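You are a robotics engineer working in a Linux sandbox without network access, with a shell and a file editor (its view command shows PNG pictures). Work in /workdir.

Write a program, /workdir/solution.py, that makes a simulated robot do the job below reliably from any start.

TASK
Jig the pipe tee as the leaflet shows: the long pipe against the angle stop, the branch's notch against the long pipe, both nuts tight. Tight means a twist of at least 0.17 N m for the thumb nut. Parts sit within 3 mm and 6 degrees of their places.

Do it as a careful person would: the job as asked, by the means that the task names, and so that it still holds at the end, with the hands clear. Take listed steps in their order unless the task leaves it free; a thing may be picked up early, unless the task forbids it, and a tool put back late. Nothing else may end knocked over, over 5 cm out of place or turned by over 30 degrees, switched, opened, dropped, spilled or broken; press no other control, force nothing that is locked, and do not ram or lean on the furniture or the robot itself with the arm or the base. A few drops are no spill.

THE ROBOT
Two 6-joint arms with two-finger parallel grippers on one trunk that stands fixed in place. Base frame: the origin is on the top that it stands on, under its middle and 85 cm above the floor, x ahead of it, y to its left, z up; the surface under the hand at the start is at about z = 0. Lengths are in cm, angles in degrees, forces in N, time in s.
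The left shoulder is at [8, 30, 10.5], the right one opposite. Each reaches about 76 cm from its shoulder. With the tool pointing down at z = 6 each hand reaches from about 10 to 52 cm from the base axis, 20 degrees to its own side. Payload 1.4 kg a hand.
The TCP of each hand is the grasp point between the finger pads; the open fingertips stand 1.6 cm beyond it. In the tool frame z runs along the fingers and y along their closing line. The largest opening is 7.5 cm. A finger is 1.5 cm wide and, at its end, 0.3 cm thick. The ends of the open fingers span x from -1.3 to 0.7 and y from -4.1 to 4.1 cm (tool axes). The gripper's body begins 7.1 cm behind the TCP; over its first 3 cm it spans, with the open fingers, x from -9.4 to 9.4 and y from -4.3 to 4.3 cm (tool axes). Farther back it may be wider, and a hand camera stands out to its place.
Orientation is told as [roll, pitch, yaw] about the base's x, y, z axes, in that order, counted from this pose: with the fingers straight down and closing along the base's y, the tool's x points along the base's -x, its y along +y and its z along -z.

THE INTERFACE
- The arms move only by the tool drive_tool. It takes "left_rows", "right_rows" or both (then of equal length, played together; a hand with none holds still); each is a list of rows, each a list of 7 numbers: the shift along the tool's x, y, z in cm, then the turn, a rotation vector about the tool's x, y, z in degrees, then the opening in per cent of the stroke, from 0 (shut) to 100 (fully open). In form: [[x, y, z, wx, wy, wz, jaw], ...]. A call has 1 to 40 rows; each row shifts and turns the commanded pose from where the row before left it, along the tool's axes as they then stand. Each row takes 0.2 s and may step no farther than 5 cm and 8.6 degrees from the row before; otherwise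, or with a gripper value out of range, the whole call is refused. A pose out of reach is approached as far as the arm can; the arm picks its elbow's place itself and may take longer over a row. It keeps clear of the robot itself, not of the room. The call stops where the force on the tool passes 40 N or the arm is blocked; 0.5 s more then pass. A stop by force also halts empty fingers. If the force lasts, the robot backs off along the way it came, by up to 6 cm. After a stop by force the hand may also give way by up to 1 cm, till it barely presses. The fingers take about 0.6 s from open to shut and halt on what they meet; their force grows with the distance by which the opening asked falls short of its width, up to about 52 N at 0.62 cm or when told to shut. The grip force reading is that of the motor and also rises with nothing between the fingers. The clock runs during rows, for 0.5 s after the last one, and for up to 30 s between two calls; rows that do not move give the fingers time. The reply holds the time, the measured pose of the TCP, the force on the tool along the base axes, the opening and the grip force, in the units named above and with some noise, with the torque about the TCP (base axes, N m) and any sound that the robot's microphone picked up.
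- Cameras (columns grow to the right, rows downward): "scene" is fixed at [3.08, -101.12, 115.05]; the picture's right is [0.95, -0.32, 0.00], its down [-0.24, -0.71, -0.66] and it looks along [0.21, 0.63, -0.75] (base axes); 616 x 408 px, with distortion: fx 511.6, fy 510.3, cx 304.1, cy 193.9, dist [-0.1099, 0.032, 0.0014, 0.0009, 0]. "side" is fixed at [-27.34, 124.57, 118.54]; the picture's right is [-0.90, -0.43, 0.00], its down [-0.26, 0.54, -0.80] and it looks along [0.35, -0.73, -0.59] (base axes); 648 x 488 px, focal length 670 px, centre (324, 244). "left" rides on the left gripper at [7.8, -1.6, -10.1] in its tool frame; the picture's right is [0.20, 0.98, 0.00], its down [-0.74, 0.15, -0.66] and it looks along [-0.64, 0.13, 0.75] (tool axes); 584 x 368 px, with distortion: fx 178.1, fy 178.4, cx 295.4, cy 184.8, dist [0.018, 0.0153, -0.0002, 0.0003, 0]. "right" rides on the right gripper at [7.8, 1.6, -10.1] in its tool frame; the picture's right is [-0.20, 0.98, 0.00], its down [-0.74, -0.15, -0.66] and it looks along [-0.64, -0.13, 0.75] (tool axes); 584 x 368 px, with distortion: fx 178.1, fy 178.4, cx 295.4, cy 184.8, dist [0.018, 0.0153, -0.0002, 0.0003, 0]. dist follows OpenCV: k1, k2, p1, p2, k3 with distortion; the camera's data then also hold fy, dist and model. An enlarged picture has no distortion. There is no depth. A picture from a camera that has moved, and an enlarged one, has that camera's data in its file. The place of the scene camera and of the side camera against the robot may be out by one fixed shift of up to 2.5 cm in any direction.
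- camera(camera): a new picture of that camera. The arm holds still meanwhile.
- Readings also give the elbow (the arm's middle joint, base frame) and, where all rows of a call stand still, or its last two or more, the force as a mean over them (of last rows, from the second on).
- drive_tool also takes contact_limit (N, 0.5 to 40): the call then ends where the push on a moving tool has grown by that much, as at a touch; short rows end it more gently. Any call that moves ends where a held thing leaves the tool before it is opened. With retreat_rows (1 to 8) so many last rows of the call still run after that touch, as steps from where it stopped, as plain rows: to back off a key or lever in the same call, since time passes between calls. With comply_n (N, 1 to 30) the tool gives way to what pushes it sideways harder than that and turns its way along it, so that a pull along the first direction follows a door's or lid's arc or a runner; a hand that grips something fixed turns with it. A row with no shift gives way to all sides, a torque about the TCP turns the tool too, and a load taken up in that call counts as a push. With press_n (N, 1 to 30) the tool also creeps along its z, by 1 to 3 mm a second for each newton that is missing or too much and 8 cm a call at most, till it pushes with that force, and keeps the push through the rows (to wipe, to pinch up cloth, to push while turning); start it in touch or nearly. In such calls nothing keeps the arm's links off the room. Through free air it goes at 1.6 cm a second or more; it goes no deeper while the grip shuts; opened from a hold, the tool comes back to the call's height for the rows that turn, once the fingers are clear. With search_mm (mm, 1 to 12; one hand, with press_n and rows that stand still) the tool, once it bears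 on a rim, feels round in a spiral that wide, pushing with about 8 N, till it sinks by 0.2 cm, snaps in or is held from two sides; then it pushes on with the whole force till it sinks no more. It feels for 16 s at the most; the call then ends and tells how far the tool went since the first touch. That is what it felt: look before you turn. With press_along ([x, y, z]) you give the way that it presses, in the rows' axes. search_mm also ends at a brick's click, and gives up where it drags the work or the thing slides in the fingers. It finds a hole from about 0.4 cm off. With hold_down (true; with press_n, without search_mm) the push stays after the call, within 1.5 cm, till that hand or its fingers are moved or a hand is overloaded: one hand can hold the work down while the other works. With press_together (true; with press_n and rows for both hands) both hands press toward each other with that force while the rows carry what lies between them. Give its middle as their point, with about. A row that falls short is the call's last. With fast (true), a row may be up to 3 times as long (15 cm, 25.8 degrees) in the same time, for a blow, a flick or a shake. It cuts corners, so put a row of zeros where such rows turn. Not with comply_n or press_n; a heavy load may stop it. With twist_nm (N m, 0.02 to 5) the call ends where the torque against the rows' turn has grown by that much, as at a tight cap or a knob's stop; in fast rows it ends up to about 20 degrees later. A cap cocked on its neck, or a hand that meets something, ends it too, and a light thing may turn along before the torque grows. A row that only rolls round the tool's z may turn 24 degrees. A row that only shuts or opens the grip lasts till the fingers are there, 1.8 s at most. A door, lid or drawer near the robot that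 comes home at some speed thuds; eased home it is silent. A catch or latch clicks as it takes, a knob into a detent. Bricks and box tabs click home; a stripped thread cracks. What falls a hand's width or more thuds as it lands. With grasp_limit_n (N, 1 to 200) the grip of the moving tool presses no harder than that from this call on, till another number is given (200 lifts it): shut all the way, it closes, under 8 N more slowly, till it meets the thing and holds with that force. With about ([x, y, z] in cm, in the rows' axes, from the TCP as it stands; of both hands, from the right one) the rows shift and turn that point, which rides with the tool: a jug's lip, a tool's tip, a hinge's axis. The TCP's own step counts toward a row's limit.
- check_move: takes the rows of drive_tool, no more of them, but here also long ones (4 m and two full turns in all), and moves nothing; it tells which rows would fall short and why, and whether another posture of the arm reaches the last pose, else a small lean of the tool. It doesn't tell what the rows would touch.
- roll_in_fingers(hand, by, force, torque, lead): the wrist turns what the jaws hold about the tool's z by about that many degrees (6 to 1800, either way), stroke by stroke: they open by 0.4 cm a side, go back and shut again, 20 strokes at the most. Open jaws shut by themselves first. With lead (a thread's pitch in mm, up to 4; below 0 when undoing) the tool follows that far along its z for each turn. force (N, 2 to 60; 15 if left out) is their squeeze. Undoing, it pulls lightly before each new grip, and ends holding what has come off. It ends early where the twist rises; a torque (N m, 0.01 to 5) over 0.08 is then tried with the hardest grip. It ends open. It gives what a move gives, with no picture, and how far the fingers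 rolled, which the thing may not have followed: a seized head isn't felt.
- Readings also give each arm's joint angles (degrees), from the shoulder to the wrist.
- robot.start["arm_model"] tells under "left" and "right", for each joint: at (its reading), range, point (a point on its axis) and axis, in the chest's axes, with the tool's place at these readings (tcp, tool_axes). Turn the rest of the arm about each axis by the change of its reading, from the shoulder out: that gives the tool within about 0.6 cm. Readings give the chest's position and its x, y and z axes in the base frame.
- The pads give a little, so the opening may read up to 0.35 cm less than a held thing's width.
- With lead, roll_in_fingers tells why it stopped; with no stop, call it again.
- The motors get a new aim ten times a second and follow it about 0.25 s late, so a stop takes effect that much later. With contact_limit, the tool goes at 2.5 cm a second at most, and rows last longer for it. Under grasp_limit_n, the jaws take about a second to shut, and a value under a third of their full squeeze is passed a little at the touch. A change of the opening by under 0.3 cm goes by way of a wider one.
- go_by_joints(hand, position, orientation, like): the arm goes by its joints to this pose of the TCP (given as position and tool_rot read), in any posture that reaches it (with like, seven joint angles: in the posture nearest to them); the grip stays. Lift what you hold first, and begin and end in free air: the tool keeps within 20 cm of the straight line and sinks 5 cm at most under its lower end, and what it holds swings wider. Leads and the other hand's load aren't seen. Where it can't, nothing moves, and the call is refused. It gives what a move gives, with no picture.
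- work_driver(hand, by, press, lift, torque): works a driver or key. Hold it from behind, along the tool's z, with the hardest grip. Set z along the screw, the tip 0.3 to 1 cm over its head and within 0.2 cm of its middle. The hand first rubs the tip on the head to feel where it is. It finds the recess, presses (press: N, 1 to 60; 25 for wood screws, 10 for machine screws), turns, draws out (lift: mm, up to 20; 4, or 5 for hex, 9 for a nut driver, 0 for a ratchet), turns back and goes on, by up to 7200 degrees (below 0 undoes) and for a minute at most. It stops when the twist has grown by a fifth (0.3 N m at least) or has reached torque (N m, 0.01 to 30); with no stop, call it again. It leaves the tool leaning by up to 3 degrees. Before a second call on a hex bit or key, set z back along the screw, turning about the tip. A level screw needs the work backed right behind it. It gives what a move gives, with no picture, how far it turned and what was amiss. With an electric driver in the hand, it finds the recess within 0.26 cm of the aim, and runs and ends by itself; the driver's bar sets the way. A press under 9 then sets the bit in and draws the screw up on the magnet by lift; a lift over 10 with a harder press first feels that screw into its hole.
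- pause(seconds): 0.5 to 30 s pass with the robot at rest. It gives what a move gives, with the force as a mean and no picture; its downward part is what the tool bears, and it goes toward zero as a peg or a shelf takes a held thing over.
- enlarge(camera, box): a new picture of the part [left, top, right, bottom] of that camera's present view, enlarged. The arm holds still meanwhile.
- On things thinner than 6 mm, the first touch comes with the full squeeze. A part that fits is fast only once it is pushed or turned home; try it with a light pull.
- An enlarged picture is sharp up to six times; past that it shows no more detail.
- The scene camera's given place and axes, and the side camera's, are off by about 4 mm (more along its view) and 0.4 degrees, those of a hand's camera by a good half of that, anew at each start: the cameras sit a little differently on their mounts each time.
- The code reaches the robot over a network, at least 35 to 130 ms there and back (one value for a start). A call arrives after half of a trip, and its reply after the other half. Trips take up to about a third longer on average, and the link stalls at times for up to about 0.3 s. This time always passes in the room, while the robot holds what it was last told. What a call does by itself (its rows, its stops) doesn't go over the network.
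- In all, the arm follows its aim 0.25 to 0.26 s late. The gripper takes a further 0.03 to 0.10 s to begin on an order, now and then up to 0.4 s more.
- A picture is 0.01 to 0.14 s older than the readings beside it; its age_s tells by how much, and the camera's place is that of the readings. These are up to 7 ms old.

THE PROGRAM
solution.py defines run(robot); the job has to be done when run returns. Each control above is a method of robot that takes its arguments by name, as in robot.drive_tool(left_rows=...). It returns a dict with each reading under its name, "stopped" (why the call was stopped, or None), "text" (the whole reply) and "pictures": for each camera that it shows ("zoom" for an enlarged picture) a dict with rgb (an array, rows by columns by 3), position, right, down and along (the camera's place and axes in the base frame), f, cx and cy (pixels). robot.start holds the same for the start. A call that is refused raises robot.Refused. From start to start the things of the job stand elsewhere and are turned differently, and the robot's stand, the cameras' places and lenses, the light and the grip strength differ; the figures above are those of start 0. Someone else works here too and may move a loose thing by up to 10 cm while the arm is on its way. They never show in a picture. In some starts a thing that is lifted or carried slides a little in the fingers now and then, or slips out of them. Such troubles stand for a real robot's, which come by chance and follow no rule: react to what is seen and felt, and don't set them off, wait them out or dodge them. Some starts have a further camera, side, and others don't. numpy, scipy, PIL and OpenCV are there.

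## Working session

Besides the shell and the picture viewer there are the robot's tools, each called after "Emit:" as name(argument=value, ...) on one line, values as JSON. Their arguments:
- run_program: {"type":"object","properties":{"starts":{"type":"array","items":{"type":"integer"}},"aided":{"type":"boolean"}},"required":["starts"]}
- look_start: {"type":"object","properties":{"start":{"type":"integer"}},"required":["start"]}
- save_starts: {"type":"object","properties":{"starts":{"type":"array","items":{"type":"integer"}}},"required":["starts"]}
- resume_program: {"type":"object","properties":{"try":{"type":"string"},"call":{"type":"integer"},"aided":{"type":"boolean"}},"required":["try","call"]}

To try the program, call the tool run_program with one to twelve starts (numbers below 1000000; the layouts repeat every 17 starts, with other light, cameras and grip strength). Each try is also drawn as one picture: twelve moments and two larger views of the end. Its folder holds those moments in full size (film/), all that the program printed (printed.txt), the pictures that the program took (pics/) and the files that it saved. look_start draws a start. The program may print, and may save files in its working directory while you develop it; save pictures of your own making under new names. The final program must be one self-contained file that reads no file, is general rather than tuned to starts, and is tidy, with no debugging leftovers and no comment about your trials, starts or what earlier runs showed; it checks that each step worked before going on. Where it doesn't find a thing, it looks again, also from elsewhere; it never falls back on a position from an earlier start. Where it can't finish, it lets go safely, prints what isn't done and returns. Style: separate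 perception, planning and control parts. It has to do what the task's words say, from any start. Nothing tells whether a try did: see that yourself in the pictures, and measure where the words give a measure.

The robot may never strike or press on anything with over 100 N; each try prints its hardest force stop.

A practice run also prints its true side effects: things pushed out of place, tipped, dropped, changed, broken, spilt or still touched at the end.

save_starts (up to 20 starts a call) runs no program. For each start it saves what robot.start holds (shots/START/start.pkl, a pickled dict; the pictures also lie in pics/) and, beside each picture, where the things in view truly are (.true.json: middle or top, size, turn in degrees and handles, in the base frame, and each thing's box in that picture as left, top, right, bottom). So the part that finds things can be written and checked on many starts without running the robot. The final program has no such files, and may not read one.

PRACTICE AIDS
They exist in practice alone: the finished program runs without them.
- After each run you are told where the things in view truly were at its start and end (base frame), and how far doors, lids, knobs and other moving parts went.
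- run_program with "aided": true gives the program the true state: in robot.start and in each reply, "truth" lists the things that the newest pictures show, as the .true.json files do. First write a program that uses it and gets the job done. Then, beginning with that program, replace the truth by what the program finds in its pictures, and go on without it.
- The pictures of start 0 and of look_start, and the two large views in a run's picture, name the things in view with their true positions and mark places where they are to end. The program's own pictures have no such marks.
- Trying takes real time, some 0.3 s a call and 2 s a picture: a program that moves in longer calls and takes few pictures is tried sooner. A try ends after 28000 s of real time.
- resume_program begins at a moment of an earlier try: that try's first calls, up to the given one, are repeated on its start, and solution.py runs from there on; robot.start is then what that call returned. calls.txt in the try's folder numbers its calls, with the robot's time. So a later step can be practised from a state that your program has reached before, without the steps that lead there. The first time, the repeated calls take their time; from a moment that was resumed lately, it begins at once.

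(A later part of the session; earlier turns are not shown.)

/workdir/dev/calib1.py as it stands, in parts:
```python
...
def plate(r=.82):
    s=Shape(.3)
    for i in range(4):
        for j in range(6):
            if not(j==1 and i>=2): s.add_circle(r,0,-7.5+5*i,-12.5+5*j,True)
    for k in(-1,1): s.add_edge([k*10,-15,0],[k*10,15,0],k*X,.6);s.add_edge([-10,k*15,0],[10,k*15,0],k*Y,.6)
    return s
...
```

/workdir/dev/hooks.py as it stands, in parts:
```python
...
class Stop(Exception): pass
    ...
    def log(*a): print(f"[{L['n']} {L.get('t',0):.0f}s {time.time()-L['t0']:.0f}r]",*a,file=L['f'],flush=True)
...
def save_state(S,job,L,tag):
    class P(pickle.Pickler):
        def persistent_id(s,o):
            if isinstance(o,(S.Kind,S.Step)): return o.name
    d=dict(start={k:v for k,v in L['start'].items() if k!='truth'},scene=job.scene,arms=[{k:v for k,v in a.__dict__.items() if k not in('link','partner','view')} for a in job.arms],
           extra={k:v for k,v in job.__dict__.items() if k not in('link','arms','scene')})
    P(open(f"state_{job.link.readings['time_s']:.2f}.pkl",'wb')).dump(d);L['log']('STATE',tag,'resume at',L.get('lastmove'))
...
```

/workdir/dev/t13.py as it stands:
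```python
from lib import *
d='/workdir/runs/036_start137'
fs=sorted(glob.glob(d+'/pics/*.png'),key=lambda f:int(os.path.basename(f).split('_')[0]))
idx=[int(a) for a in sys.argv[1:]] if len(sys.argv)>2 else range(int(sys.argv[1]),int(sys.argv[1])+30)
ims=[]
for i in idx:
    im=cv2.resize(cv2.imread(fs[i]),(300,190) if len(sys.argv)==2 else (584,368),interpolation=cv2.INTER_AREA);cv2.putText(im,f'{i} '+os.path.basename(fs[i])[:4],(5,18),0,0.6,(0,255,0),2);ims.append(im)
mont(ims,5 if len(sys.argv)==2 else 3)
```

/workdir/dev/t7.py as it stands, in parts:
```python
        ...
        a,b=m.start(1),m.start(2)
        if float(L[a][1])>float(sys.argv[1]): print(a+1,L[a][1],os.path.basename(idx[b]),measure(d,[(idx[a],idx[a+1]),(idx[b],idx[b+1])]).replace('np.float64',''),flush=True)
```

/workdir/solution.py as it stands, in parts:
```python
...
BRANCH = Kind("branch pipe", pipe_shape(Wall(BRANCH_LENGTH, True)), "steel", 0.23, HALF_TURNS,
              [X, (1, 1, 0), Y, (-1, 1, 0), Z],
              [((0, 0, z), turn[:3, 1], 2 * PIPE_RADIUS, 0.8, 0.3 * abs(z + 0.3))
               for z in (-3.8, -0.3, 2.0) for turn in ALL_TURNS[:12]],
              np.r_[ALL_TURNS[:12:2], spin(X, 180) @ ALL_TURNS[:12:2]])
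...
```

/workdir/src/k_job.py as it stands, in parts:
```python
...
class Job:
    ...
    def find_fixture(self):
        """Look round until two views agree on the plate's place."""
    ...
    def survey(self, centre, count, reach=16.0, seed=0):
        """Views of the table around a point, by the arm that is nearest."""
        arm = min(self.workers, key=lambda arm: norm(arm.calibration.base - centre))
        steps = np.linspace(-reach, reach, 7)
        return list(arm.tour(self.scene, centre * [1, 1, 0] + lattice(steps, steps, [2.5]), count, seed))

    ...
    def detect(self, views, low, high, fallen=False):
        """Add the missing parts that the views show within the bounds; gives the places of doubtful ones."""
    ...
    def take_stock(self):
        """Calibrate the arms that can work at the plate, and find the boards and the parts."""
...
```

View /workdir/dev/a.png

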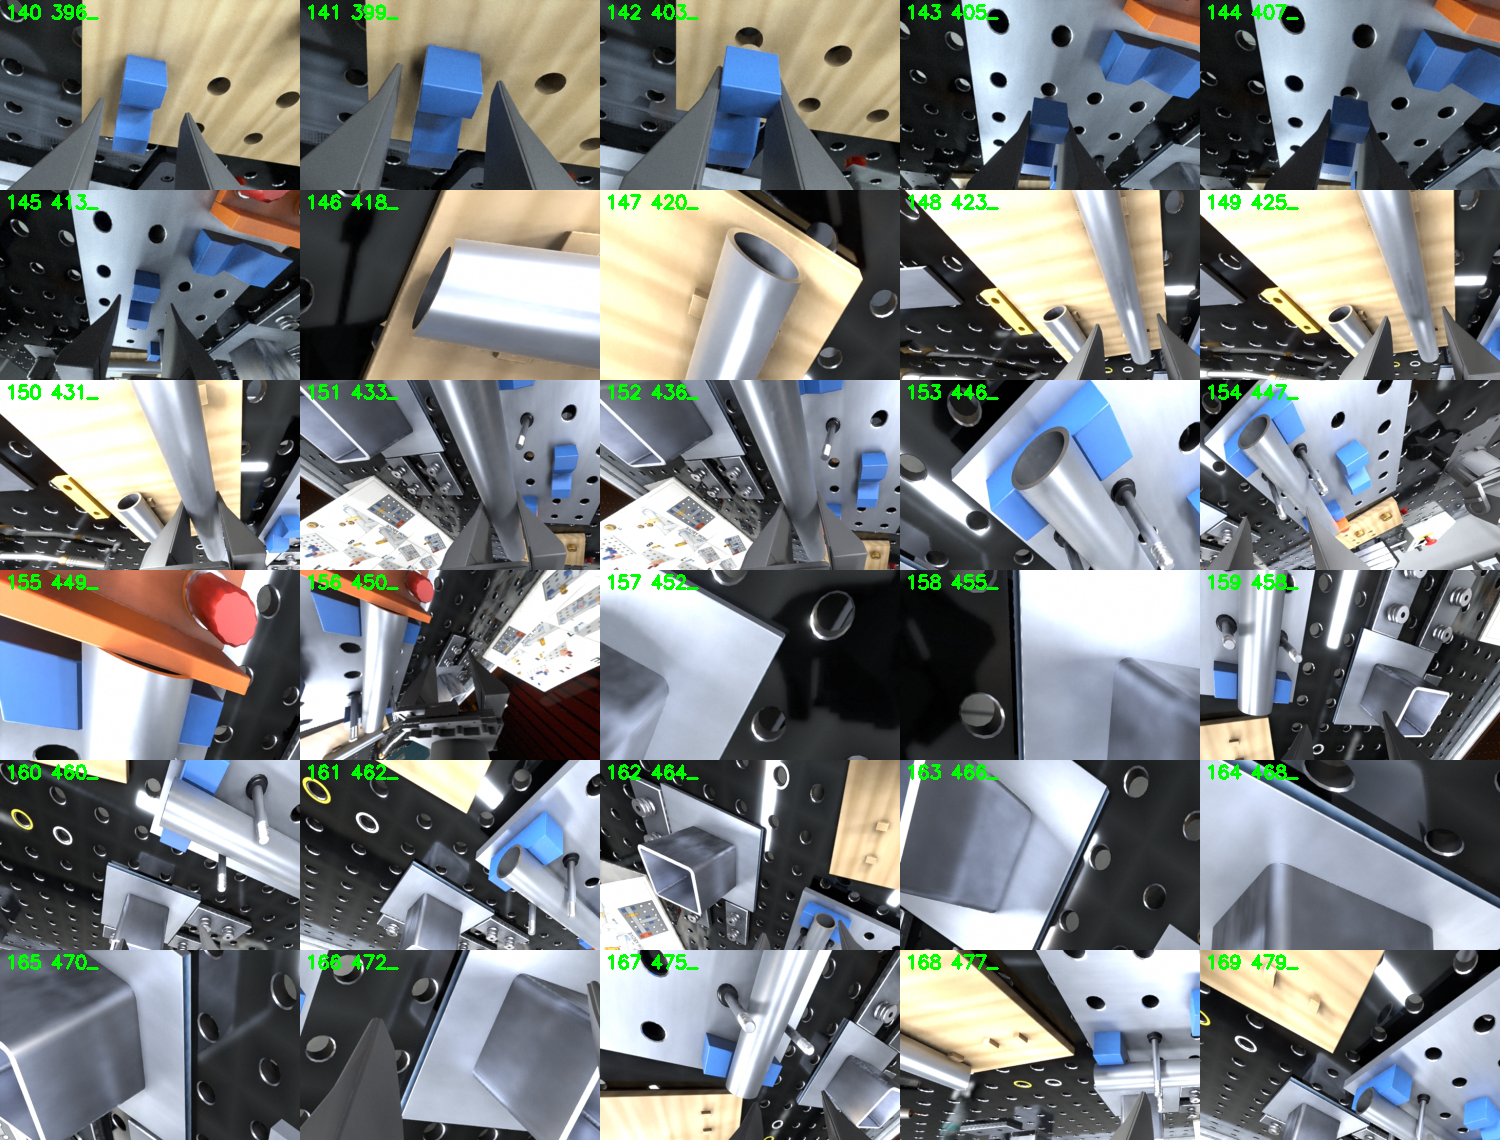

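```bash
cd /workdir/dev; cat hooks.py wrap.py; sed -n 1175,1475p final.py
```

```text
"""development wrapper: logs calls, saves views"""
import json,os,sys,time,pickle,traceback,importlib.util,glob
import numpy as np, cv2
cv2.setNumThreads(1)
np.set_printoptions(precision=2,suppress=True,linewidth=170)
class Stop(Exception): pass
def load():
    import types
    src=''.join(open(f).read() for f in sorted(glob.glob('/workdir/src/[a-z]_*.py')))
    m=types.ModuleType('_all');m.__file__='_src.py';m.note=lambda *a:None;open('_src.py','w').write(src);sys.modules['_all']=m;exec(compile(src,'_src.py','exec'),m.__dict__);return m
def pack(v):
    return dict(rgb=cv2.imencode('.png',v.raw)[1],focal=v.focal,centre=v.centre,pose=v.pose,riders=[s.corners for s in v.riders],valid=np.packbits(v.valid>.5),size=v.size)
def install(S,robot):
    L=dict(notes=[],calls=[],f=open('log.txt','w'),t0=time.time(),n=0)
    def log(*a): print(f"[{L['n']} {L.get('t',0):.0f}s {time.time()-L['t0']:.0f}r]",*a,file=L['f'],flush=True)
    L['log']=log
    L['y0']={0:-9,1:6,2:1,3:-9,4:-9,5:21,6:-4,7:11,8:-9,9:1,10:31,11:-9,12:-9,13:1,14:6,15:-9,16:41}[int(os.getcwd().split('start')[-1])%17] if 'start' in os.getcwd() else None
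    call0=S.Link.call
    def call(self,control,**k):
        r=call0(self,control,**k);L['n']+=1;L['t']=self.readings['time_s']
        if 'time_s' in r: L['lastmove']=L['n']
        if r.get('stopped') and 'as much as was asked' not in r['stopped']: log('   stopped:',control,r['stopped'][:230])
        if r.get('truth'): L['truth']=r['truth']
        if control=='drive_tool' and not r.get('stopped') and ('out of reach' in r['text'] or 'sound' in r['text']): log('   text:',[l[:160] for l in r['text'].split('\n') if 'out of reach' in l or 'sound' in l])
        L['calls'].append((control,k,{a:b for a,b in r.items() if a!='pictures'}))
        return r
    S.Link.call=call
    init0=S.View.__init__
    def init(self,picture,*a,**k):
        init0(self,picture,*a,**k);self.call=L['n']
    S.View.__init__=init
    def note(what,*a):
        if what=='plate':
            arm,view,fit=a;plate=L['job'].scene.plate;t=arm.tool;d=S.difference(plate@S.inverse(fit.pose)@t,t)
            log('plate',arm.hand,'sup %.2f n %d'%(fit.support,fit.count),d[:3],d[3:]/S.DEG)
            L['notes'].append(('plate',meta(view),fit.pose,fit.support))
        elif what=='part':
            label,kind,view,pose,fit=a;d=S.difference(fit.pose,pose)
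            log(label,kind,'sup %.2f n %d'%(fit.support,fit.count),fit.pose[:3,3],'d',d[:3],d[3:]/S.DEG)
            truth_line(kind,fit.pose)
            L['notes'].append(('part',meta(view),fit.pose,fit.support,kind.name,label,pose))
        elif what=='study':
            kind,views,pose,fit,fits=a
            log('study',kind,'sup %.2f n %d'%(fit.support,fit.count),fit.pose[:3,3],'axis',fit.pose[:3,2],'x',fit.pose[:3,0],np.array(sorted([f.support for f in fits])[::-3][:6]))
            truth_line(kind,fit.pose);L['notes'].append(('study',meta(views[0]),[meta(v) for v in views],kind.name,pose,fit.pose,L['job'].scene.plate))
        elif what=='trouble':
            log(what,*a);L['troubles']=L.get('troubles',0)+1
            if L['troubles']>json.load(open('/workdir/dev/cfg.json')).get('troubles',3): raise RuntimeError('too many troubles')
        elif what=='done':
            L['troubles']=0;save_state(S,L['job'],L,'stock' if a[0]=='finding the parts' else a[0])
            if a[0]==L.get('until'): raise Stop()
        elif what=='detect':
            views,low,high,kinds=a;sc=L['job'].scene
            L['notes'].append(('detect',dict(call=-views[-1].call),[meta(v) for v in views],low,high,[k.name for k in kinds],sc.plate,sc.boards,[(p.kind.name,p.pose) for p in sc.parts]))
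            for k in kinds:
                tr=[t for t in L.get('truth',[]) if t['name'].endswith(k.name)]
                if tr and len(kinds)<4: log('   truly',k,[(S.apply(sc.plate@S.shift(-32.5,-L['y0'],-3),np.array(t['centre'])).round(1).tolist(),t['yaw'],t['tilt']) for t in tr])
        elif what=='fixed': L['notes'].append(('fixed',meta(a[1])))
        else: log(what,*a)
    def truth_line(kind,pose):
        tr=[t for t in L.get('truth',[]) if t['name'].endswith(kind.name)];y0=L.get('y0')
        if tr and y0 is not None:
            m=S.apply(S.shift(32.5,y0,3)@S.inverse(L['job'].scene.plate)@pose,kind.middle);t=min(tr,key=lambda t:S.norm(m-t['centre']))
            L['f'].write('        err %s true %s yaw %s tilt %s\n'%(m-t['centre'],np.array(t['centre'])-[32.5,y0,3],t['yaw'],t['tilt']))
    def meta(v): return dict(call=v.call,pose=v.pose,riders=[s.corners for s in v.riders])
    L['meta']=meta
    S.note=note
    return L

def save_state(S,job,L,tag):
    class P(pickle.Pickler):
        def persistent_id(s,o):
            if isinstance(o,(S.Kind,S.Step)): return o.name
    d=dict(start={k:v for k,v in L['start'].items() if k!='truth'},scene=job.scene,arms=[{k:v for k,v in a.__dict__.items() if k not in('link','partner','view')} for a in job.arms],
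           extra={k:v for k,v in job.__dict__.items() if k not in('link','arms','scene')})
    P(open(f"state_{job.link.readings['time_s']:.2f}.pkl",'wb')).dump(d);L['log']('STATE',tag,'resume at',L.get('lastmove'))
def load_state(S,robot,path=None):
    class U(pickle.Unpickler):
        def persistent_load(s,n): return [o for o in S.KINDS+S.STEPS if o.name==n][0]
    f=path or sorted(glob.glob(f"/workdir/runs/*_start{os.getcwd().split('start')[-1]}/state_{robot.start['time_s']:.2f}.pkl"))[-1]
    d=U(open(f,'rb')).load()
    class R: start=d['start']
    job=S.Job(R);job.link.robot=robot;job.link.readings.update(robot.start);job.scene=d['scene'];job.__dict__.update(d['extra'])
    for a,x in zip(job.arms,d['arms']): a.__dict__.update(x)
    return job,d['start']
import sys; sys.path[:0]=['/workdir/dev']
from hooks import *
import json,resource
def run(robot):
    S=load();L=install(S,robot);log=L['log'];cfg=json.load(open('/workdir/dev/cfg.json'))
    try:
        if robot.start['time_s']>0.5:
            job,L['start']=load_state(S,robot);L['job']=job
        else:
            job=L['job']=S.Job(robot);L['start']=dict(robot.start)
        exec(open(cfg['script']).read(),dict(S.__dict__,S=S,job=job,L=L,log=log,robot=robot,start=int(os.getcwd().split('start')[-1])))
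    except Stop: log('stopped as asked')
    except Exception: log(traceback.format_exc()[-900:]);print(traceback.format_exc()[-150:])
    pickle.dump(dict(notes=L['notes'],calls=L['calls'],plate=job.scene.plate),open('out.pkl','wb'));print('real %.0f cpu %.0f MB %.0f'%(time.time()-L['t0'],time.process_time(),resource.getrusage(0).ru_maxrss/1e3))
        guesses = []
        for yaw in range(0, 180, 4):
            inside = np.all(np.abs(apply(spin(Z, -yaw), offsets)) < (10, 13, 1), -1)
            score, point = chart.best(correlate(wood, inside / inside.sum()))
            guesses.append((score, moved(spin(Z, yaw), point)))
        score, pose = max(guesses, key=lambda guess: guess[0])
        if score < 0.08:
            break
        rim = apply(pose, BOARD.points)
        close = sorted(views, key=lambda view: -view.in_sight(rim).sum() / norm(view.eye - pose[:3, 3]))
        prior = prior_information((2.5, 2.5, 0.3, 0.01, 0.01, 8))
        fits = [fit_shape(close[:6], BOARD, pose @ spin(Z, yaw), "wood", prior, (3.0, 2.0, 1.2, 0.6, 0.3))
                for yaw in (0, -10, 10, 90)]
        boards.append(max(fits, key=lambda fit: fit.support).pose)
        wood[np.all(np.abs(apply(inverse(boards[-1]), chart.points)) < (12, 15, 5), -1)] = -0.5
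    return boards


class Hull:
    """For each colour and each cell of a block of space, how well the views agree that the cell has that colour."""

    CELL, HEIGHT, PAD = 0.5, 11.0, 30

    def __init__(self, views, low, high, colours, slabs):
        axes = [np.arange(a, b, self.CELL) for a, b in zip((*low[:2], 0.25), (*high[:2], self.HEIGHT))]
        grid = np.stack(np.meshgrid(*axes, indexing="ij"), -1).astype(np.float32)
        self.origin, self.bounds = grid[0, 0, 0], (low, high)
        total = np.zeros(grid.shape[:3], np.float32)
        sums = {colour: total.copy() for colour in colours}
        low_down = grid[:, :, :int(PLATE_HEIGHT / self.CELL)]
        for view in views:
            pixels, depth = view.project(grid.reshape(len(grid), -1, 3))
            weight = (view.read(view.free, pixels) * (depth > 2)).reshape(total.shape).astype(np.float32)
            weight *= np.maximum(view.eye[2] - grid[..., 2], 0) * 400 / norm(grid - view.eye) ** 3
            shown = weight[:, :, :low_down.shape[2]]
            for slab in slabs:
                near = (shown > 0) & np.all((low_down > slab.low - 5) & (low_down < slab.high + [5, 5, 0]), -1)
                shown[near] *= ~slab.blocks(view.eye, low_down[near], -0.2)
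            total += weight
            for colour in colours:
                sums[colour] += weight * view.read(view.colour(colour), pixels).reshape(total.shape)
        self.shares = {colour: (sums[colour] / (total + 0.15)) ** 2 for colour in colours}

    def guesses(self, kind, scene):
        """Poses at which a part of this kind fills its colour's cells, with their scores, the best first."""
        share = self.shares[kind.colour]
        stands_out = ndimage.gaussian_filter(share, 1.0) - ndimage.gaussian_filter(share, 4.0)
        cells = np.argwhere(stands_out > max(0.03, np.partition(stands_out.ravel(), -5000)[-5000]))
        if not len(cells):
            return np.zeros(0), np.zeros((0, 4, 4))
        padded = np.pad(share, self.PAD)
        strides = np.array(padded.strides) // padded.itemsize
        anchor, points, weights = kind.shape.probes
        scores, poses = [], []
        for turn in kind.attitudes:
            offsets = np.round(apply(turn, points - anchor) / self.CELL).astype(int) @ strides
            score = padded.ravel()[((cells + self.PAD) @ strides)[:, None] + offsets] @ weights
            tried = moved(turn, self.origin + cells * self.CELL - apply(turn, anchor))
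            lowest = tried[:, 2, 3] + apply(turn, kind.shape.corners)[:, 2].min()
            score *= (lowest > -0.5) * (1 - 0.6 * ramp(lowest, 3.5, 7))
            best = np.argsort(-score)[:200]
            scores.append(score[best])
            poses.append(tried[best])
        scores, poses = np.concatenate(scores), np.concatenate(poses)
        if kind.is_pipe:  # the plate is of steel too
            scores *= np.where(scene.over_plate(poses[:, :3, 3]), 0.6, 1)
        order = np.argsort(-scores)[:12000]
        return scores[order], poses[order]

    def tumbled(self, kind, pose):
        """Poses in any attitude near a pose at which a part fills its colour's cells, the best first."""
        random, (_, points, weights) = np.random.default_rng(0), kind.shape.probes
        poses = np.r_[[pose] * 6, swung(pose, apply(pose, kind.middle), Rotation.random(24, random).as_matrix())]
        for spread in np.geomspace(1.0, 0.15, 12):
            offsets, turns = random.normal(0, spread, (2, len(poses) * 40, 3))
            turns = Rotation.from_rotvec(turns / norm(points - kind.middle).max()).as_matrix()
            changes = frame(turns, kind.middle + 0.6 * offsets - turns @ kind.middle).reshape(len(poses), -1, 4, 4)
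            changes[:, 0] = np.eye(4)
            tried = poses[:, None] @ changes
            cells = np.moveaxis((apply(tried, points) - self.origin) / self.CELL, -1, 0)
            scores = ndimage.map_coordinates(self.shares[kind.colour], cells, order=1) @ weights
            poses = tried[np.arange(len(poses)), scores.argmax(1)]
        return poses[np.argsort(-scores.max(1))]


def straight_edges(view):
    """The rays through both ends of the longest straight edges in a view."""
    lines = cv2.createLineSegmentDetector().detect(np.uint8(255 * np.sqrt(np.clip(view.rgb.max(2), 0, 1))))[0]
    ends = np.zeros((0, 2, 2)) if lines is None else lines.reshape(-1, 2, 2)
    ends = ends[[view.read(view.free, pair.mean(0)[None, None]).item() > 0.5 for pair in ends]]
    return unit(view.local_rays(ends[np.argsort(-norm(ends[:, 0] - ends[:, 1]))[:60]]) @ view.pose[:3, :3].T)


def grazing(points, axes, eyes, rays):
    """For each axis and each straight edge: whether the edge is the outline of a pipe on that axis, and the stretch
    of the axis that it spans."""
    offsets, axes = (eyes - points[:, None])[:, :, None], axes[:, None, None]
    across, slant = unit(np.cross(rays, axes)), np.sum(rays * axes, -1)
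    aside = np.sum(offsets * across, -1)
    along = np.sum(offsets * (axes - slant[..., None] * rays), -1) / np.maximum(1 - slant ** 2, 1e-6)
    return (np.abs(np.abs(aside.sum(-1)) / 2 - PIPE_RADIUS) < 0.2) & (np.ptp(aside, axis=-1) < 0.15), np.sort(along)


def streakiness(views, poses, length):
    """How much the views look like a pipe at each pose: shaded across its axis, and even along it."""
    axes = poses[:, None, :3, 2]
    spine = poses[:, None, :3, 3] + np.arange(1 - length / 2, length / 2 - 1.5, 0.4)[:, None] * axes
    total, count = 0.0, 0.0
    for view in views:
        across = unit(np.cross(axes, spine - view.eye))
        bright, seen = view.sample("bright", spine + np.linspace(-1.2, 1.2, 5)[:, None, None, None] * across)
        seen = seen.min(0)
        even = ramp(np.abs(np.gradient(bright, axis=2)).max(0), 0.12, 0.04)
        shaded = ramp(np.ptp(bright, axis=0), 0.03, 0.2) * ramp(bright.max(0), -1.7, -1.2)
        total, count = total + np.sum(seen * even * shaded, 1), count + seen.sum(1)
    return total / np.maximum(count, 0.5 * len(views) * spine.shape[1])


def outline_axes(eyes, rays):
    """A point and the direction of each axis that two straight edges fix if they are taken for a pipe's outlines."""
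    normals = unit(np.cross(rays[:, 0], rays[:, 1]))
    normals, pairs = np.r_[normals, -normals], np.transpose(np.triu_indices(2 * len(rays), 1))
    pairs = pairs[norm(np.cross(*normals[pairs.T])) > 0.08]
    edges = pairs[:, [0, 1, 0]] % len(rays)
    planes = np.concatenate([normals[pairs], np.cross(normals[edges[:, :1]], rays[edges[:, :1]].sum(2))], 1)
    levels = np.sum(planes * eyes[edges], -1) + [PIPE_RADIUS, PIPE_RADIUS, 0]
    return (np.linalg.pinv(planes) @ levels[..., None])[..., 0], unit(np.cross(*normals[pairs.T]))


def pipe_guesses(views, kind, low, high):
    """Poses within the bounds at which a pipe's outlines lie on straight edges in the views, with their scores, the
    best first. That finds it also on the plate, which is of the same steel."""
    edges = [straight_edges(view) for view in views]
    rays, eyes = np.concatenate(edges), np.repeat([view.eye for view in views], [len(found) for found in edges], 0)
    points, axes = outline_axes(eyes, rays)
    within = np.all((points > np.r_[low[:2], 1]) & (points < np.r_[high[:2], Hull.HEIGHT]), 1)
    points, axes, length = points[within], axes[within], np.ptp(kind.shape.corners[:, 2])
    marks = np.arange(-length - 3, length + 3, 0.5)
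    beyond = np.abs(marks[:, None] - marks) - length / 2
    window = ((beyond < 0) - 1.5 * (np.abs(beyond - 1.8) < 1.5)) * (np.abs(marks) < length / 2)
    scores = np.zeros((len(points), len(marks)))
    for rows in np.array_split(np.arange(len(points)), len(points) // 500 + 1):
        touching, spans = grazing(points[rows], axes[rows], eyes, rays)
        covered = (spans[touching][:, :1] < marks) & (marks < spans[touching][:, 1:])
        np.add.at(scores, rows[np.nonzero(touching)[0]], covered @ window / (4 * len(views) * length))
    peaks = scores * (scores == ndimage.maximum_filter1d(scores, 5))
    line, mark = np.unravel_index(np.argsort(-peaks, None)[:6000], scores.shape)
    axes, sides = axes[line], unit(np.cross(Z + 1e-3 * X, axes[line]))
    poses = frame(np.stack([np.cross(sides, axes), sides, axes], -1), points[line] + marks[mark, None] * axes)
    scores = np.minimum(scores[line, mark], 0.6) * streakiness(views, poses, length)
    return np.sort(scores)[::-1], poses[np.argsort(-scores)]


def colour_fill(view, kind, pose, hiders):
    """How much of a part's picture has the part's colour."""
    core = apply(pose, kind.shape.core)
    core = core[view.in_sight(core, hiders)]
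    return view.sample(kind.colour, core)[0].mean() if len(core) else 0.0


def best_views(views, kind, pose, hiders, count=4):
    """The views that show a part best."""
    core = apply(pose, kind.shape.core[:40])
    merits = [view.in_sight(core, hiders).mean() ** 2 * (view.eye - core[0])[2] / norm(view.eye - core[0]) ** 2
              for view in views]
    return [views[i] for i in np.argsort(merits)[::-1][:count] if merits[i] > 0.15 * max(merits)]


def examine(views, kind, pose, hiders, tilt=4.0):
    """Fit a part near a guessed pose, whose tilt may be off by so many degrees, to several views; gives how convincing
    that is, and the pose."""
    if not views:
        return 0.0, pose
    pivot = apply(pose, kind.middle)
    prior = prior_information((0.6, 0.6, 0.4, tilt, tilt, 8)) + kind.stiffness(pose)
    pose = fit_shape(views, kind.shape, pose, kind.colour, prior, (0.9, 0.6, 0.4), pivot, hiders).pose
    prior = prior_information((0.15, 0.15, 0.15, 1, 1, 1))
    fits = [fit_shape([view], kind.shape, pose, kind.colour, prior, (0.35, 0.15), pivot, hiders) for view in views]
    merits = [fit.support * (0.5 + 0.5 * colour_fill(view, kind, fit.pose, hiders)) for fit, view in zip(fits, views)]
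    counts = np.array([fit.count for fit in fits])
    return counts @ merits / max(counts.sum(), 0.6 * len(kind.shape.points)), pose


def vacant(kind, poses, scene):
    """Whether a part could be at these poses, as far as errors explain, without reaching into other things."""
    corners = apply(poses, np.concatenate([solid.corners for solid in kind.shape.painted]))
    middles, bottoms, core = apply(poses, kind.middle), corners[..., 2].min(-1), apply(poses, kind.shape.core[:30])
    flat = np.max([poses[..., 2, :3] @ rest[2, :3] for rest in kind.rests], 0) > 0.99
    sunk = [(slab.distance(middles * [1, 1, 0] + 0.5 * Z) < -0.45) & (bottoms < slab.high[2] - 0.7) & flat
            for slab in scene.slabs()]
    taken = [solid for part in scene.parts for solid in part.solids()]
    return (bottoms > -0.8) & ~np.any(sunk, 0) & ~overlap(core, scene.slabs(), -0.4) & ~overlap(core, taken, 0.4)


def best_fit(views, kind, groups, scene, tilt=4.0):
    """Fit a part from the first few distinct poses of each group; gives the highest merit and its pose."""
    hiders = nearby(scene.slabs() + scene.uprights(), apply(groups[0][0], kind.middle), 16)
    views, tried = best_views(views, kind, groups[0][0], hiders), []
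    for rivals in groups:
        for _ in range(3):
            if len(rivals):
                merit, pose = examine(views, kind, rivals[0], hiders, tilt)
                tried.append((merit * vacant(kind, pose, scene), pose))
                rivals = rivals[np.minimum(kind.unlike(rivals, rivals[0]), kind.unlike(rivals, pose)) > 1.3]
    return max(tried, key=lambda item: item[0])


def best_of(views, hull, kind, poses, scene, may_lean):
    """The merit and the pose of the best fit from guesses at one place, trying each way that the part can lie."""
    if kind.is_pipe and may_lean:
        return best_fit(views, kind, [poses @ turn for turn in kind.lookalikes[::3]], scene)
    groups = [poses[poses[:, 2, :3] @ rest[2, :3] > 0.999] for rest in kind.rests]
    merit, pose = best_fit(views, kind, [group for group in groups if len(group)] or [poses], scene)
    if may_lean and merit < 0.6:
        leaning = hull.tumbled(kind, poses[0])
        rival, other = best_fit(views, kind, [np.r_[[pose], leaning[::2]], leaning[1::2]], scene, 12.0)
        if rival > merit + 0.05:
            return rival - 0.03, other
    return merit, pose


def find_parts(views, hull, kind, count, scene, fallen):
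    """Up to so many parts of a kind that the scene does not hold yet, and (merit, place) for each doubtful one.
    Parts that have fallen may lean on something."""
    scores, poses = pipe_guesses(views, kind, *hull.bounds) if fallen and kind.is_pipe else hull.guesses(kind, scene)
    middles, left, found, doubtful, scene = apply(poses, kind.middle), scores > 0.06, [], [], copy.copy(scene)
    for _ in range(count + 3):
        left[left] = vacant(kind, poses[left], scene)
        if not left.any() or sum(merit > 0.6 for merit, _ in found) >= count:
            break
        first = np.argmax(left)
        near = norm(middles - middles[first]) < 2.5
        good = poses[left & near & (scores > 0.7 * scores[first])]
        merit, pose = best_of(views, hull, kind, good, scene, fallen and (kind.is_pipe or scores[first] > 0.2))
        if merit > kind.convincing + 0.15:
            found.append((merit, Part(kind, pose)))
            scene.parts = scene.parts + [found[-1][1]]
        elif merit + scores[first] / 2 > kind.convincing + 0.15:
            doubtful.append((merit + scores[first] / 2, middles[first]))
        left &= ~near
    return [part for _, part in sorted(found, key=lambda item: -item[0])[:count]], doubtful


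def follow(view, kind, pose, starts, priors, pivot, hiders):
    """Fit a part to one view: close to where it is believed to be, under the first prior, or, if that explains the
    picture clearly better, freely from there or from the other starts. Gives how convincing that is, and the pose."""
    close, wide = (0.35, 0.2, 0.1), (0.9, 0.55, 0.3, 0.15, 0.1)
    best = first = None
    for start, prior, reaches in [(pose, priors[0], close)] + [(start, priors[1], wide) for start in [pose] + starts]:
        prior = prior + kind.stiffness(start, False)
        fit = fit_shape([view], kind.shape, start, kind.colour, prior, reaches, pivot, hiders)
        first = first or fit
        merit = fit.support * (0.5 + 0.5 * colour_fill(view, kind, fit.pose, hiders))
        merit *= min(fit.count / max(0.9 * first.count, 25), 1)
        if best is None or merit > best[0] + 0.06:
            best = (merit, fit.pose, fit)
        if best[0] > 0.6 and reaches is wide or best[0] > 0.45 and kind.is_pipe:
            break
    return best[:2]


LYING = prior_information((0.5, 0.5, 0.2, 0.5, 0.5, 8))
FLAT = prior_information((0.3, 0.3, 0.03, 0.2, 0.2, 4))
SEATED = prior_information((0.05, 0.05, 0.05, 0.4, 0.4, 0.4))


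def follow_loose(view, scene, part, prior=LYING, wide_prior=LYING):
    """How convincingly a view shows a part that lies near its last place, and its pose."""
    hiders = nearby(scene.slabs() + scene.uprights(part), part.middle, 16)
    pose = part.kind.laid_flat(part.pose)
    starts = [moved(pose, offset) for offset in ring(1.2, 0, count=4)]
    return follow(view, part.kind, pose, starts, (prior, wide_prior), part.middle, hiders)


def follow_held(view, scene, part, tool, hold):
    """How convincingly a view shows a part in the fingers, where it may have slid, and its pose."""
    slides = [spin(Y, angle) for angle in (-28, -14, 14, 28)] + [shift(x=-1), shift(x=1), shift(z=0.8)]
    priors = (prior_information((0.04, 0.05, 0.04, 0.3, 0.25, 0.3), tool),
              prior_information((0.3, 0.08, 0.3, 0.5, 5, 0.5), tool))
    hiders = nearby(scene.slabs() + scene.uprights(part), tool[:3, 3], 16)
    return follow(view, part.kind, tool @ hold, [tool @ slide @ hold for slide in slides], priors, tool[:3, 3], hiders)


def triangulate(views, scene, part):
    """The pose of a part at rest from several views, which tell its distance better than one."""
    kind, hiders = part.kind, nearby(scene.slabs() + scene.uprights(part), part.middle, 16)
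    pose = kind.laid_flat(part.pose)
    prior = LYING + kind.stiffness(pose, False)
    fit = fit_shape(views, kind.shape, pose, kind.colour, prior, (0.3, 0.2, 0.1), part.middle, hiders)
    return fit.pose if fit.support > 0.4 else pose


def best_roll(views, pose, hiders):
    """The branch's pose at the roll that explains the views of its notch best. The wall's two edges lie so close
    together that a fit may take one for the other, so every roll is tried."""
    poses, prior = pose @ spin(Z, np.arange(-20, 21)), prior_information((0.2, 0.2, 0.2, 0.7, 0.7, 0.01), pose)
    supports = [[fit_shape([view], BRANCH.shape, rolled, BRANCH.colour, prior, (0.4, 0.2, 0.1), hiders=hiders).support
                 for view in views] for rolled in poses]
    return poses[np.argmax(ndimage.gaussian_filter1d(np.sum(supports, 1), 1.0))]
```

```bash
cd /workdir; grep -n "note(" src/k_job.py; cat > dev/x.py <<'E'
job.find_fixture();job.take_stock()
log([(p.kind.name,p.middle) for p in job.scene.parts]);log(job.scene.boards)
save_state(S,job,L,'stock')
job.scene.parts=[p for p in job.scene.parts if p.kind is not BRANCH]
c=job.scene.plate[:3,3]+[3.5,-34,0]
for centre,reach in ((c,12.0),(c+[6,5,0],12.0),(c,4.0)):
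    views=job.survey(centre,4,reach,0)
    n=len(job.scene.parts)
    log('doubt',job.detect(views,centre-reach-9,centre+reach+9,True),[(p.kind.name,p.middle) for p in job.scene.parts[n:]]);del job.scene.parts[n:]
E
cp dev/wrap.py solution.py; cat /tmp/t12.txt | sed 's/np.float64//g'
```

```text
71:        note("detect", views, low, high, kinds)
78:        note("parts", [(part.kind.name[:4], part.middle.round(1)) for part in self.scene.parts if part.kind in kinds])
141:            note("shove", plan and (plan[0].hand, plan[1][:3, 3], plan[1][:3, 2], plan[2]))
218:            note("roll", "%.1f short %.2f" % (roll, short))
292:                note("step", name)
295:                    note("done", name)
300:                note("trouble", trouble)
130 _zoom plate [(0.87), (0.75), (0.78), (0.75)] merit 0.64 off [-0.05  0.01  0.07] turn [0.65 0.11 1.38]
131 _zoom plate [(0.79), (0.77), (0.85), (0.74)] merit 0.61 off [ 0.02  0.01 -0.04] turn [ 0.46  0.4  -0.89]
```

Emit:
run_program(starts=[137], aided=true)

```text
start 137: the program ran to its end; ended at 136 s after 64 calls; force stops 0; side effects: none; picture: runs/037_start137/film.png
truly, at the start (base frame, cm): vee block middle [39.6, 47.2, 3.0], turned -79.0 degrees; vee block middle [33.7, 46.0, 3.0], turned -79.0 degrees; vee block middle [27.8, 44.9, 3.0], turned -79.0 degrees; angle stop middle [21.8, 45.2, 4.4], turned 104.0 degrees; locking pin middle [19.3, 24.2, 2.8], turned -166.0 degrees; locking pin middle [36.4, 24.0, 2.8], turned 154.0 degrees; long pipe middle [28.2, -19.9, 3.3], turned -78.0 degrees; notched branch pipe middle [36.0, -28.0, 3.3], turned -78.0 degrees; bridge clamp middle [31.4, -36.1, 1.0], turned 8.0 degrees; thumb nut middle [31.6, 36.9, 2.9], turned -150.0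 degrees; thumb nut middle [23.9, 33.4, 2.9], turned -79.0 degrees; emergency stop knob middle [9.0, 68.4, 8.2], slid to 0.0 (shut 0.0, open 0.7); pipe board middle [29.3, -24.9, 1.2], turned -78.0 degrees; gas nozzle middle [51.3, -47.8, 2.7], turned -30.0 degrees; tooling board middle [32.1, 41.1, 1.1], turned -79.0 degrees; steel test strip middle [28.0, -49.0, 0.3], turned -87.0 degrees
truly, at the end (base frame, cm): vee block middle [39.6, 47.2, 3.0], turned -79.0 degrees; vee block middle [33.7, 46.0, 3.0], turned -79.0 degrees; vee block middle [27.8, 44.9, 3.0], turned -79.0 degrees; angle stop middle [21.8, 45.2, 4.4], turned 104.0 degrees; locking pin middle [19.3, 24.2, 2.8], turned -166.0 degrees; locking pin middle [36.4, 24.0, 2.8], turned 154.0 degrees; long pipe middle [28.2, -19.9, 3.3], turned -78.0 degrees; notched branch pipe middle [36.0, -28.0, 3.3], turned -78.0 degrees; bridge clamp middle [31.4, -36.1, 1.0], turned 8.0 degrees; thumb nut middle [31.6, 36.9, 2.9], turned -150.0 degrees; thumb nut middle [23.9, 33.4, 2.9], turned -79.0 degrees; tooling board middle [32.1, 41.1, 1.1], turned -79.0 degrees; steel test strip middle [28.0, -49.0, 0.3], turned -87.0 degrees; emergency stop knob middle [9.0, 68.4, 8.2], slid to 0.0 (shut 0.0, open 0.7); steel test strip middle [27.5, -65.0, 0.3], turned -95.0 degrees; pipe board middle [29.3, -24.9, 1.2], turned -78.0 degrees
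truly, parts that move: emergency stop knob slides from 0 (shut) to 7 (open) mm: 0 at the start, 0 to 0 on the way, 0 at the end; axis far button slides from 0 (shut) to 4 (open) mm: -0 at the start, -0 to -0 on the way, -0 at the end
^^^^^^^^^^^^^^^^^^^^^^^^^^^^^^^^^^^^^^^^^^^^^^^^^^^^^^^^^^^^^^^^^^
  File "<string>", line 3, in <module>
NameError: name 'save_state' is not defined

real 200 cpu 51 MB 389
```

```bash
cd /workdir; cp versions/v2.py solution.py; cat /tmp/t12.txt | sed 's/np.float64//g'; grep -v " plate " runs/037_start137/log.txt | cut -c1-900 | tail -60
```

```text
130 _zoom plate [(0.87), (0.75), (0.78), (0.75)] merit 0.64 off [-0.05  0.01  0.07] turn [0.65 0.11 1.38]
131 _zoom plate [(0.79), (0.77), (0.85), (0.74)] merit 0.61 off [ 0.02  0.01 -0.04] turn [ 0.46  0.4  -0.89]
132 _zoom plate [(0.67), (0.83), (0.73), (0.83)] merit 0.60 off [-0.02 -0.01  0.08] turn [-0.25 -0.02 -1.62]
133 _zoom plate [(0.82), (0.93), (0.84), (0.92)] merit 0.60 off [-0.03 -0.01  0.06] turn [ 0.17  0.45 -0.47]
134 _zoom plate [(0.79), (0.86), (0.77), (0.72)] merit 0.59 off [-0.02  0.02  0.09] turn [ 0.35  0.21 -2.16]
135 _zoom plate [(0.83), (0.93), (0.88), (0.79)] merit 0.63 off [-0.    0.02  0.11] turn [-0.02  0.08 -0.07]
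136 _zoom plate [(0.76), (0.58), (0.84), (0.79)] merit 0.61 off [-0.03  0.02  0.03] turn [0.31 0.01 1.94]
138 _zoom plate [(0.55), (0.74), (0.79), (0.69)] merit 0.48 off [-0.06  0.03 -0.01] turn [-0.22  0.42  2.22]
139 _zoom plate [(0.82), (0.77), (0.85), (0.74)] merit 0.62 off [0.   0.   0.04] turn [0.24 0.35 1.64]
140 _zoom plate [(0.81), (0.74), (0.8), (0.72)] merit 0.67 off [-0.07 -0.01  0.08] turn [0.12 0.3  1.53]
[4 10s 18r] found 0.7746713292023598 537 [33.92  5.84  4.63] [1.   0.02 0.05]
[6 19s 32r] found 0.7512470426917006 512 [33.15  4.84  4.86] [1.   0.02 0.03]
[18 48s 71r] orient [np.float64(0.7401410491316545), np.float64(0.35081907265986745)]
[45 98s 134r] board 0.29591435 [np.float64(0.46), np.float64(0.52), np.float64(0.46), np.float64(0.17)]
[45 98s 135r] board 0.097806506 [np.float64(0.43), np.float64(0.43), np.float64(0.43), np.float64(0.19)]
[64 135s 178r] board 0.30420706 [np.float64(0.51), np.float64(0.51), np.float64(0.51), np.float64(0.09)]
[64 135s 178r] board 0.11724595 [np.float64(0.34), np.float64(0.34), np.float64(0.34), np.float64(0.21)]
[64 135s 184r] guess angle stop 0.47 0.64 [21.78 44.18  4.39] [0.02 0.01 1.  ]
[64 135s 185r] guess vee block 0.72 0.73 [27.85 44.03  3.07] [0.02 0.   1.  ]
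[64 135s 186r] guess vee block 0.71 0.69 [33.73 45.28  3.14] [ 0.02 -0.03  1.  ]
[64 135s 187r] guess vee block 0.64 0.73 [39.66 46.5   3.04] [ 0.01 -0.01  1.  ]
[64 135s 188r] guess locking pin 0.56 0.55 [19.91 23.29  2.81] [0.05 0.01 1.  ]
[64 135s 188r] guess locking pin 0.51 0.00 [19.44 23.34  4.49] [ 0.1  -0.03  0.99]
[64 135s 189r] guess locking pin 0.47 0.64 [36.97 23.36  2.77] [ 0.01 -0.    1.  ]
[64 135s 189r] guess locking pin 0.31 0.00 [19.31 23.34  4.69] [ 0.07 -0.04  1.  ]
[64 135s 189r] guess locking pin 0.21 0.18 [17.42 24.58  6.59] [ 0.99 -0.01 -0.14]
[64 135s 191r] guess bridge clamp 0.58 0.76 [ 33.31 -36.99   1.06] [0.02 0.01 1.  ]
[64 135s 192r] guess thumb nut 0.68 0.54 [31.83 36.18  2.81] [-0.01  0.03  1.  ]
[64 135s 193r] guess thumb nut 0.61 0.57 [24.17 32.54  2.81] [0.02 0.05 1.  ]
[64 135s 194r] guess thumb nut 0.54 0.08 [ 29.97 -27.41   1.89] [-0.39 -0.1   0.92]
[64 135s 195r] guess thumb nut 0.51 0.06 [ 29.29 -29.35   1.44] [-0.2  -0.04  0.98]
[64 135s 195r] guess thumb nut 0.45 0.09 [ 20.37 -33.79   1.8 ] [-0.26  0.   -0.96]
[64 135s 196r] guess long pipe 0.64 0.61 [ 29.87 -20.68   3.19] [ 1. -0.  0.]
[64 135s 200r] guess branch pipe 0.53 0.70 [ 37.8  -28.62   3.26] [1.   0.06 0.02]
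[64 135s 200r] parts [('angl', array([21.8, 44.2,  4.4])), ('vee ', array([27.9, 44. ,  3.1])), ('vee ', array([39.7, 46.5,  3. ])), ('vee ', array([33.7, 45.3,  3.1])), ('lock', array([37. , 23.4,  2.8])), ('lock', array([19.9, 23.3,  2.8])), ('brid', array([ 33.3, -37. ,   1.1])), ('thum', array([24.2, 32.5,  2.8])), ('thum', array([31.8, 36.2,  2.8])), ('long', array([ 29.9, -20.7,   3.2])), ('bran', array([ 37.8, -28.6,   3.3]))]
[64 135s 200r] [('angle stop', array([21.78, 44.18,  4.39])), ('vee block', array([27.85, 44.03,  3.07])), ('vee block', array([39.66, 46.5 ,  3.04])), ('vee block', array([33.73, 45.28,  3.14])), ('locking pin', array([36.97, 23.36,  2.77])), ('locking pin', array([19.91, 23.29,  2.81])), ('bridge clamp', array([ 33.31, -36.99,   1.06])), ('thumb nut', array([24.17, 32.54,  2.81])), ('thumb nut', array([31.83, 36.18,  2.81])), ('long pipe', array([ 29.87, -20.68,   3.19])), ('branch pipe', array([ 37.8 , -28.62,   3.26]))]
[64 135s 200r] [array([[-0.21, -0.98, -0.  , 32.28],
       [ 0.98, -0.21, -0.  , 40.37],
       [ 0.  , -0.  ,  1.  ,  2.08],
       [ 0.  ,  0.  ,  0.  ,  1.  ]]), array([[ -0.22,  -0.97,   0.  ,  31.06],
       [  0.97,  -0.22,   0.  , -25.68],
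       [ -0.  ,   0.  ,   1.  ,   1.46],
       [  0.  ,   0.  ,   0.  ,   1.  ]])]
[64 135s 200r] Traceback (most recent call last):
  File "solution.py", line 11, in run
    exec(open(cfg['script']).read(),dict(S.__dict__,S=S,job=job,L=L,log=log,robot=robot,start=int(os.getcwd().split('start')[-1])))
    ~~~~^^^^^^^^^^^^^^^^^^^^^^^^^^^^^^^^^^^^^^^^^^^^^^^^^^^^^^^^^^^^^^^^^^^^^^^^^^^^^^^^^^^^^^^^^^^^^^^^^^^^^^^^^^^^^^^^^^^^^^^^^^^
  File "<string>", line 3, in <module>
NameError: name 'save_state' is not defined
```

```bash
cd /workdir/dev; python t13.py 20; cp a.png b.png; python t13.py 50; sed -n 1,5p ../runs/037_start137/calls.txt; ls ../runs/037_start137/pics | wc -l
```

```text
1 2.9 s drive_tool
2 6.2 s drive_tool
3 10.2 s drive_tool
4 10.4 s camera
5 18.8 s drive_tool
64
```

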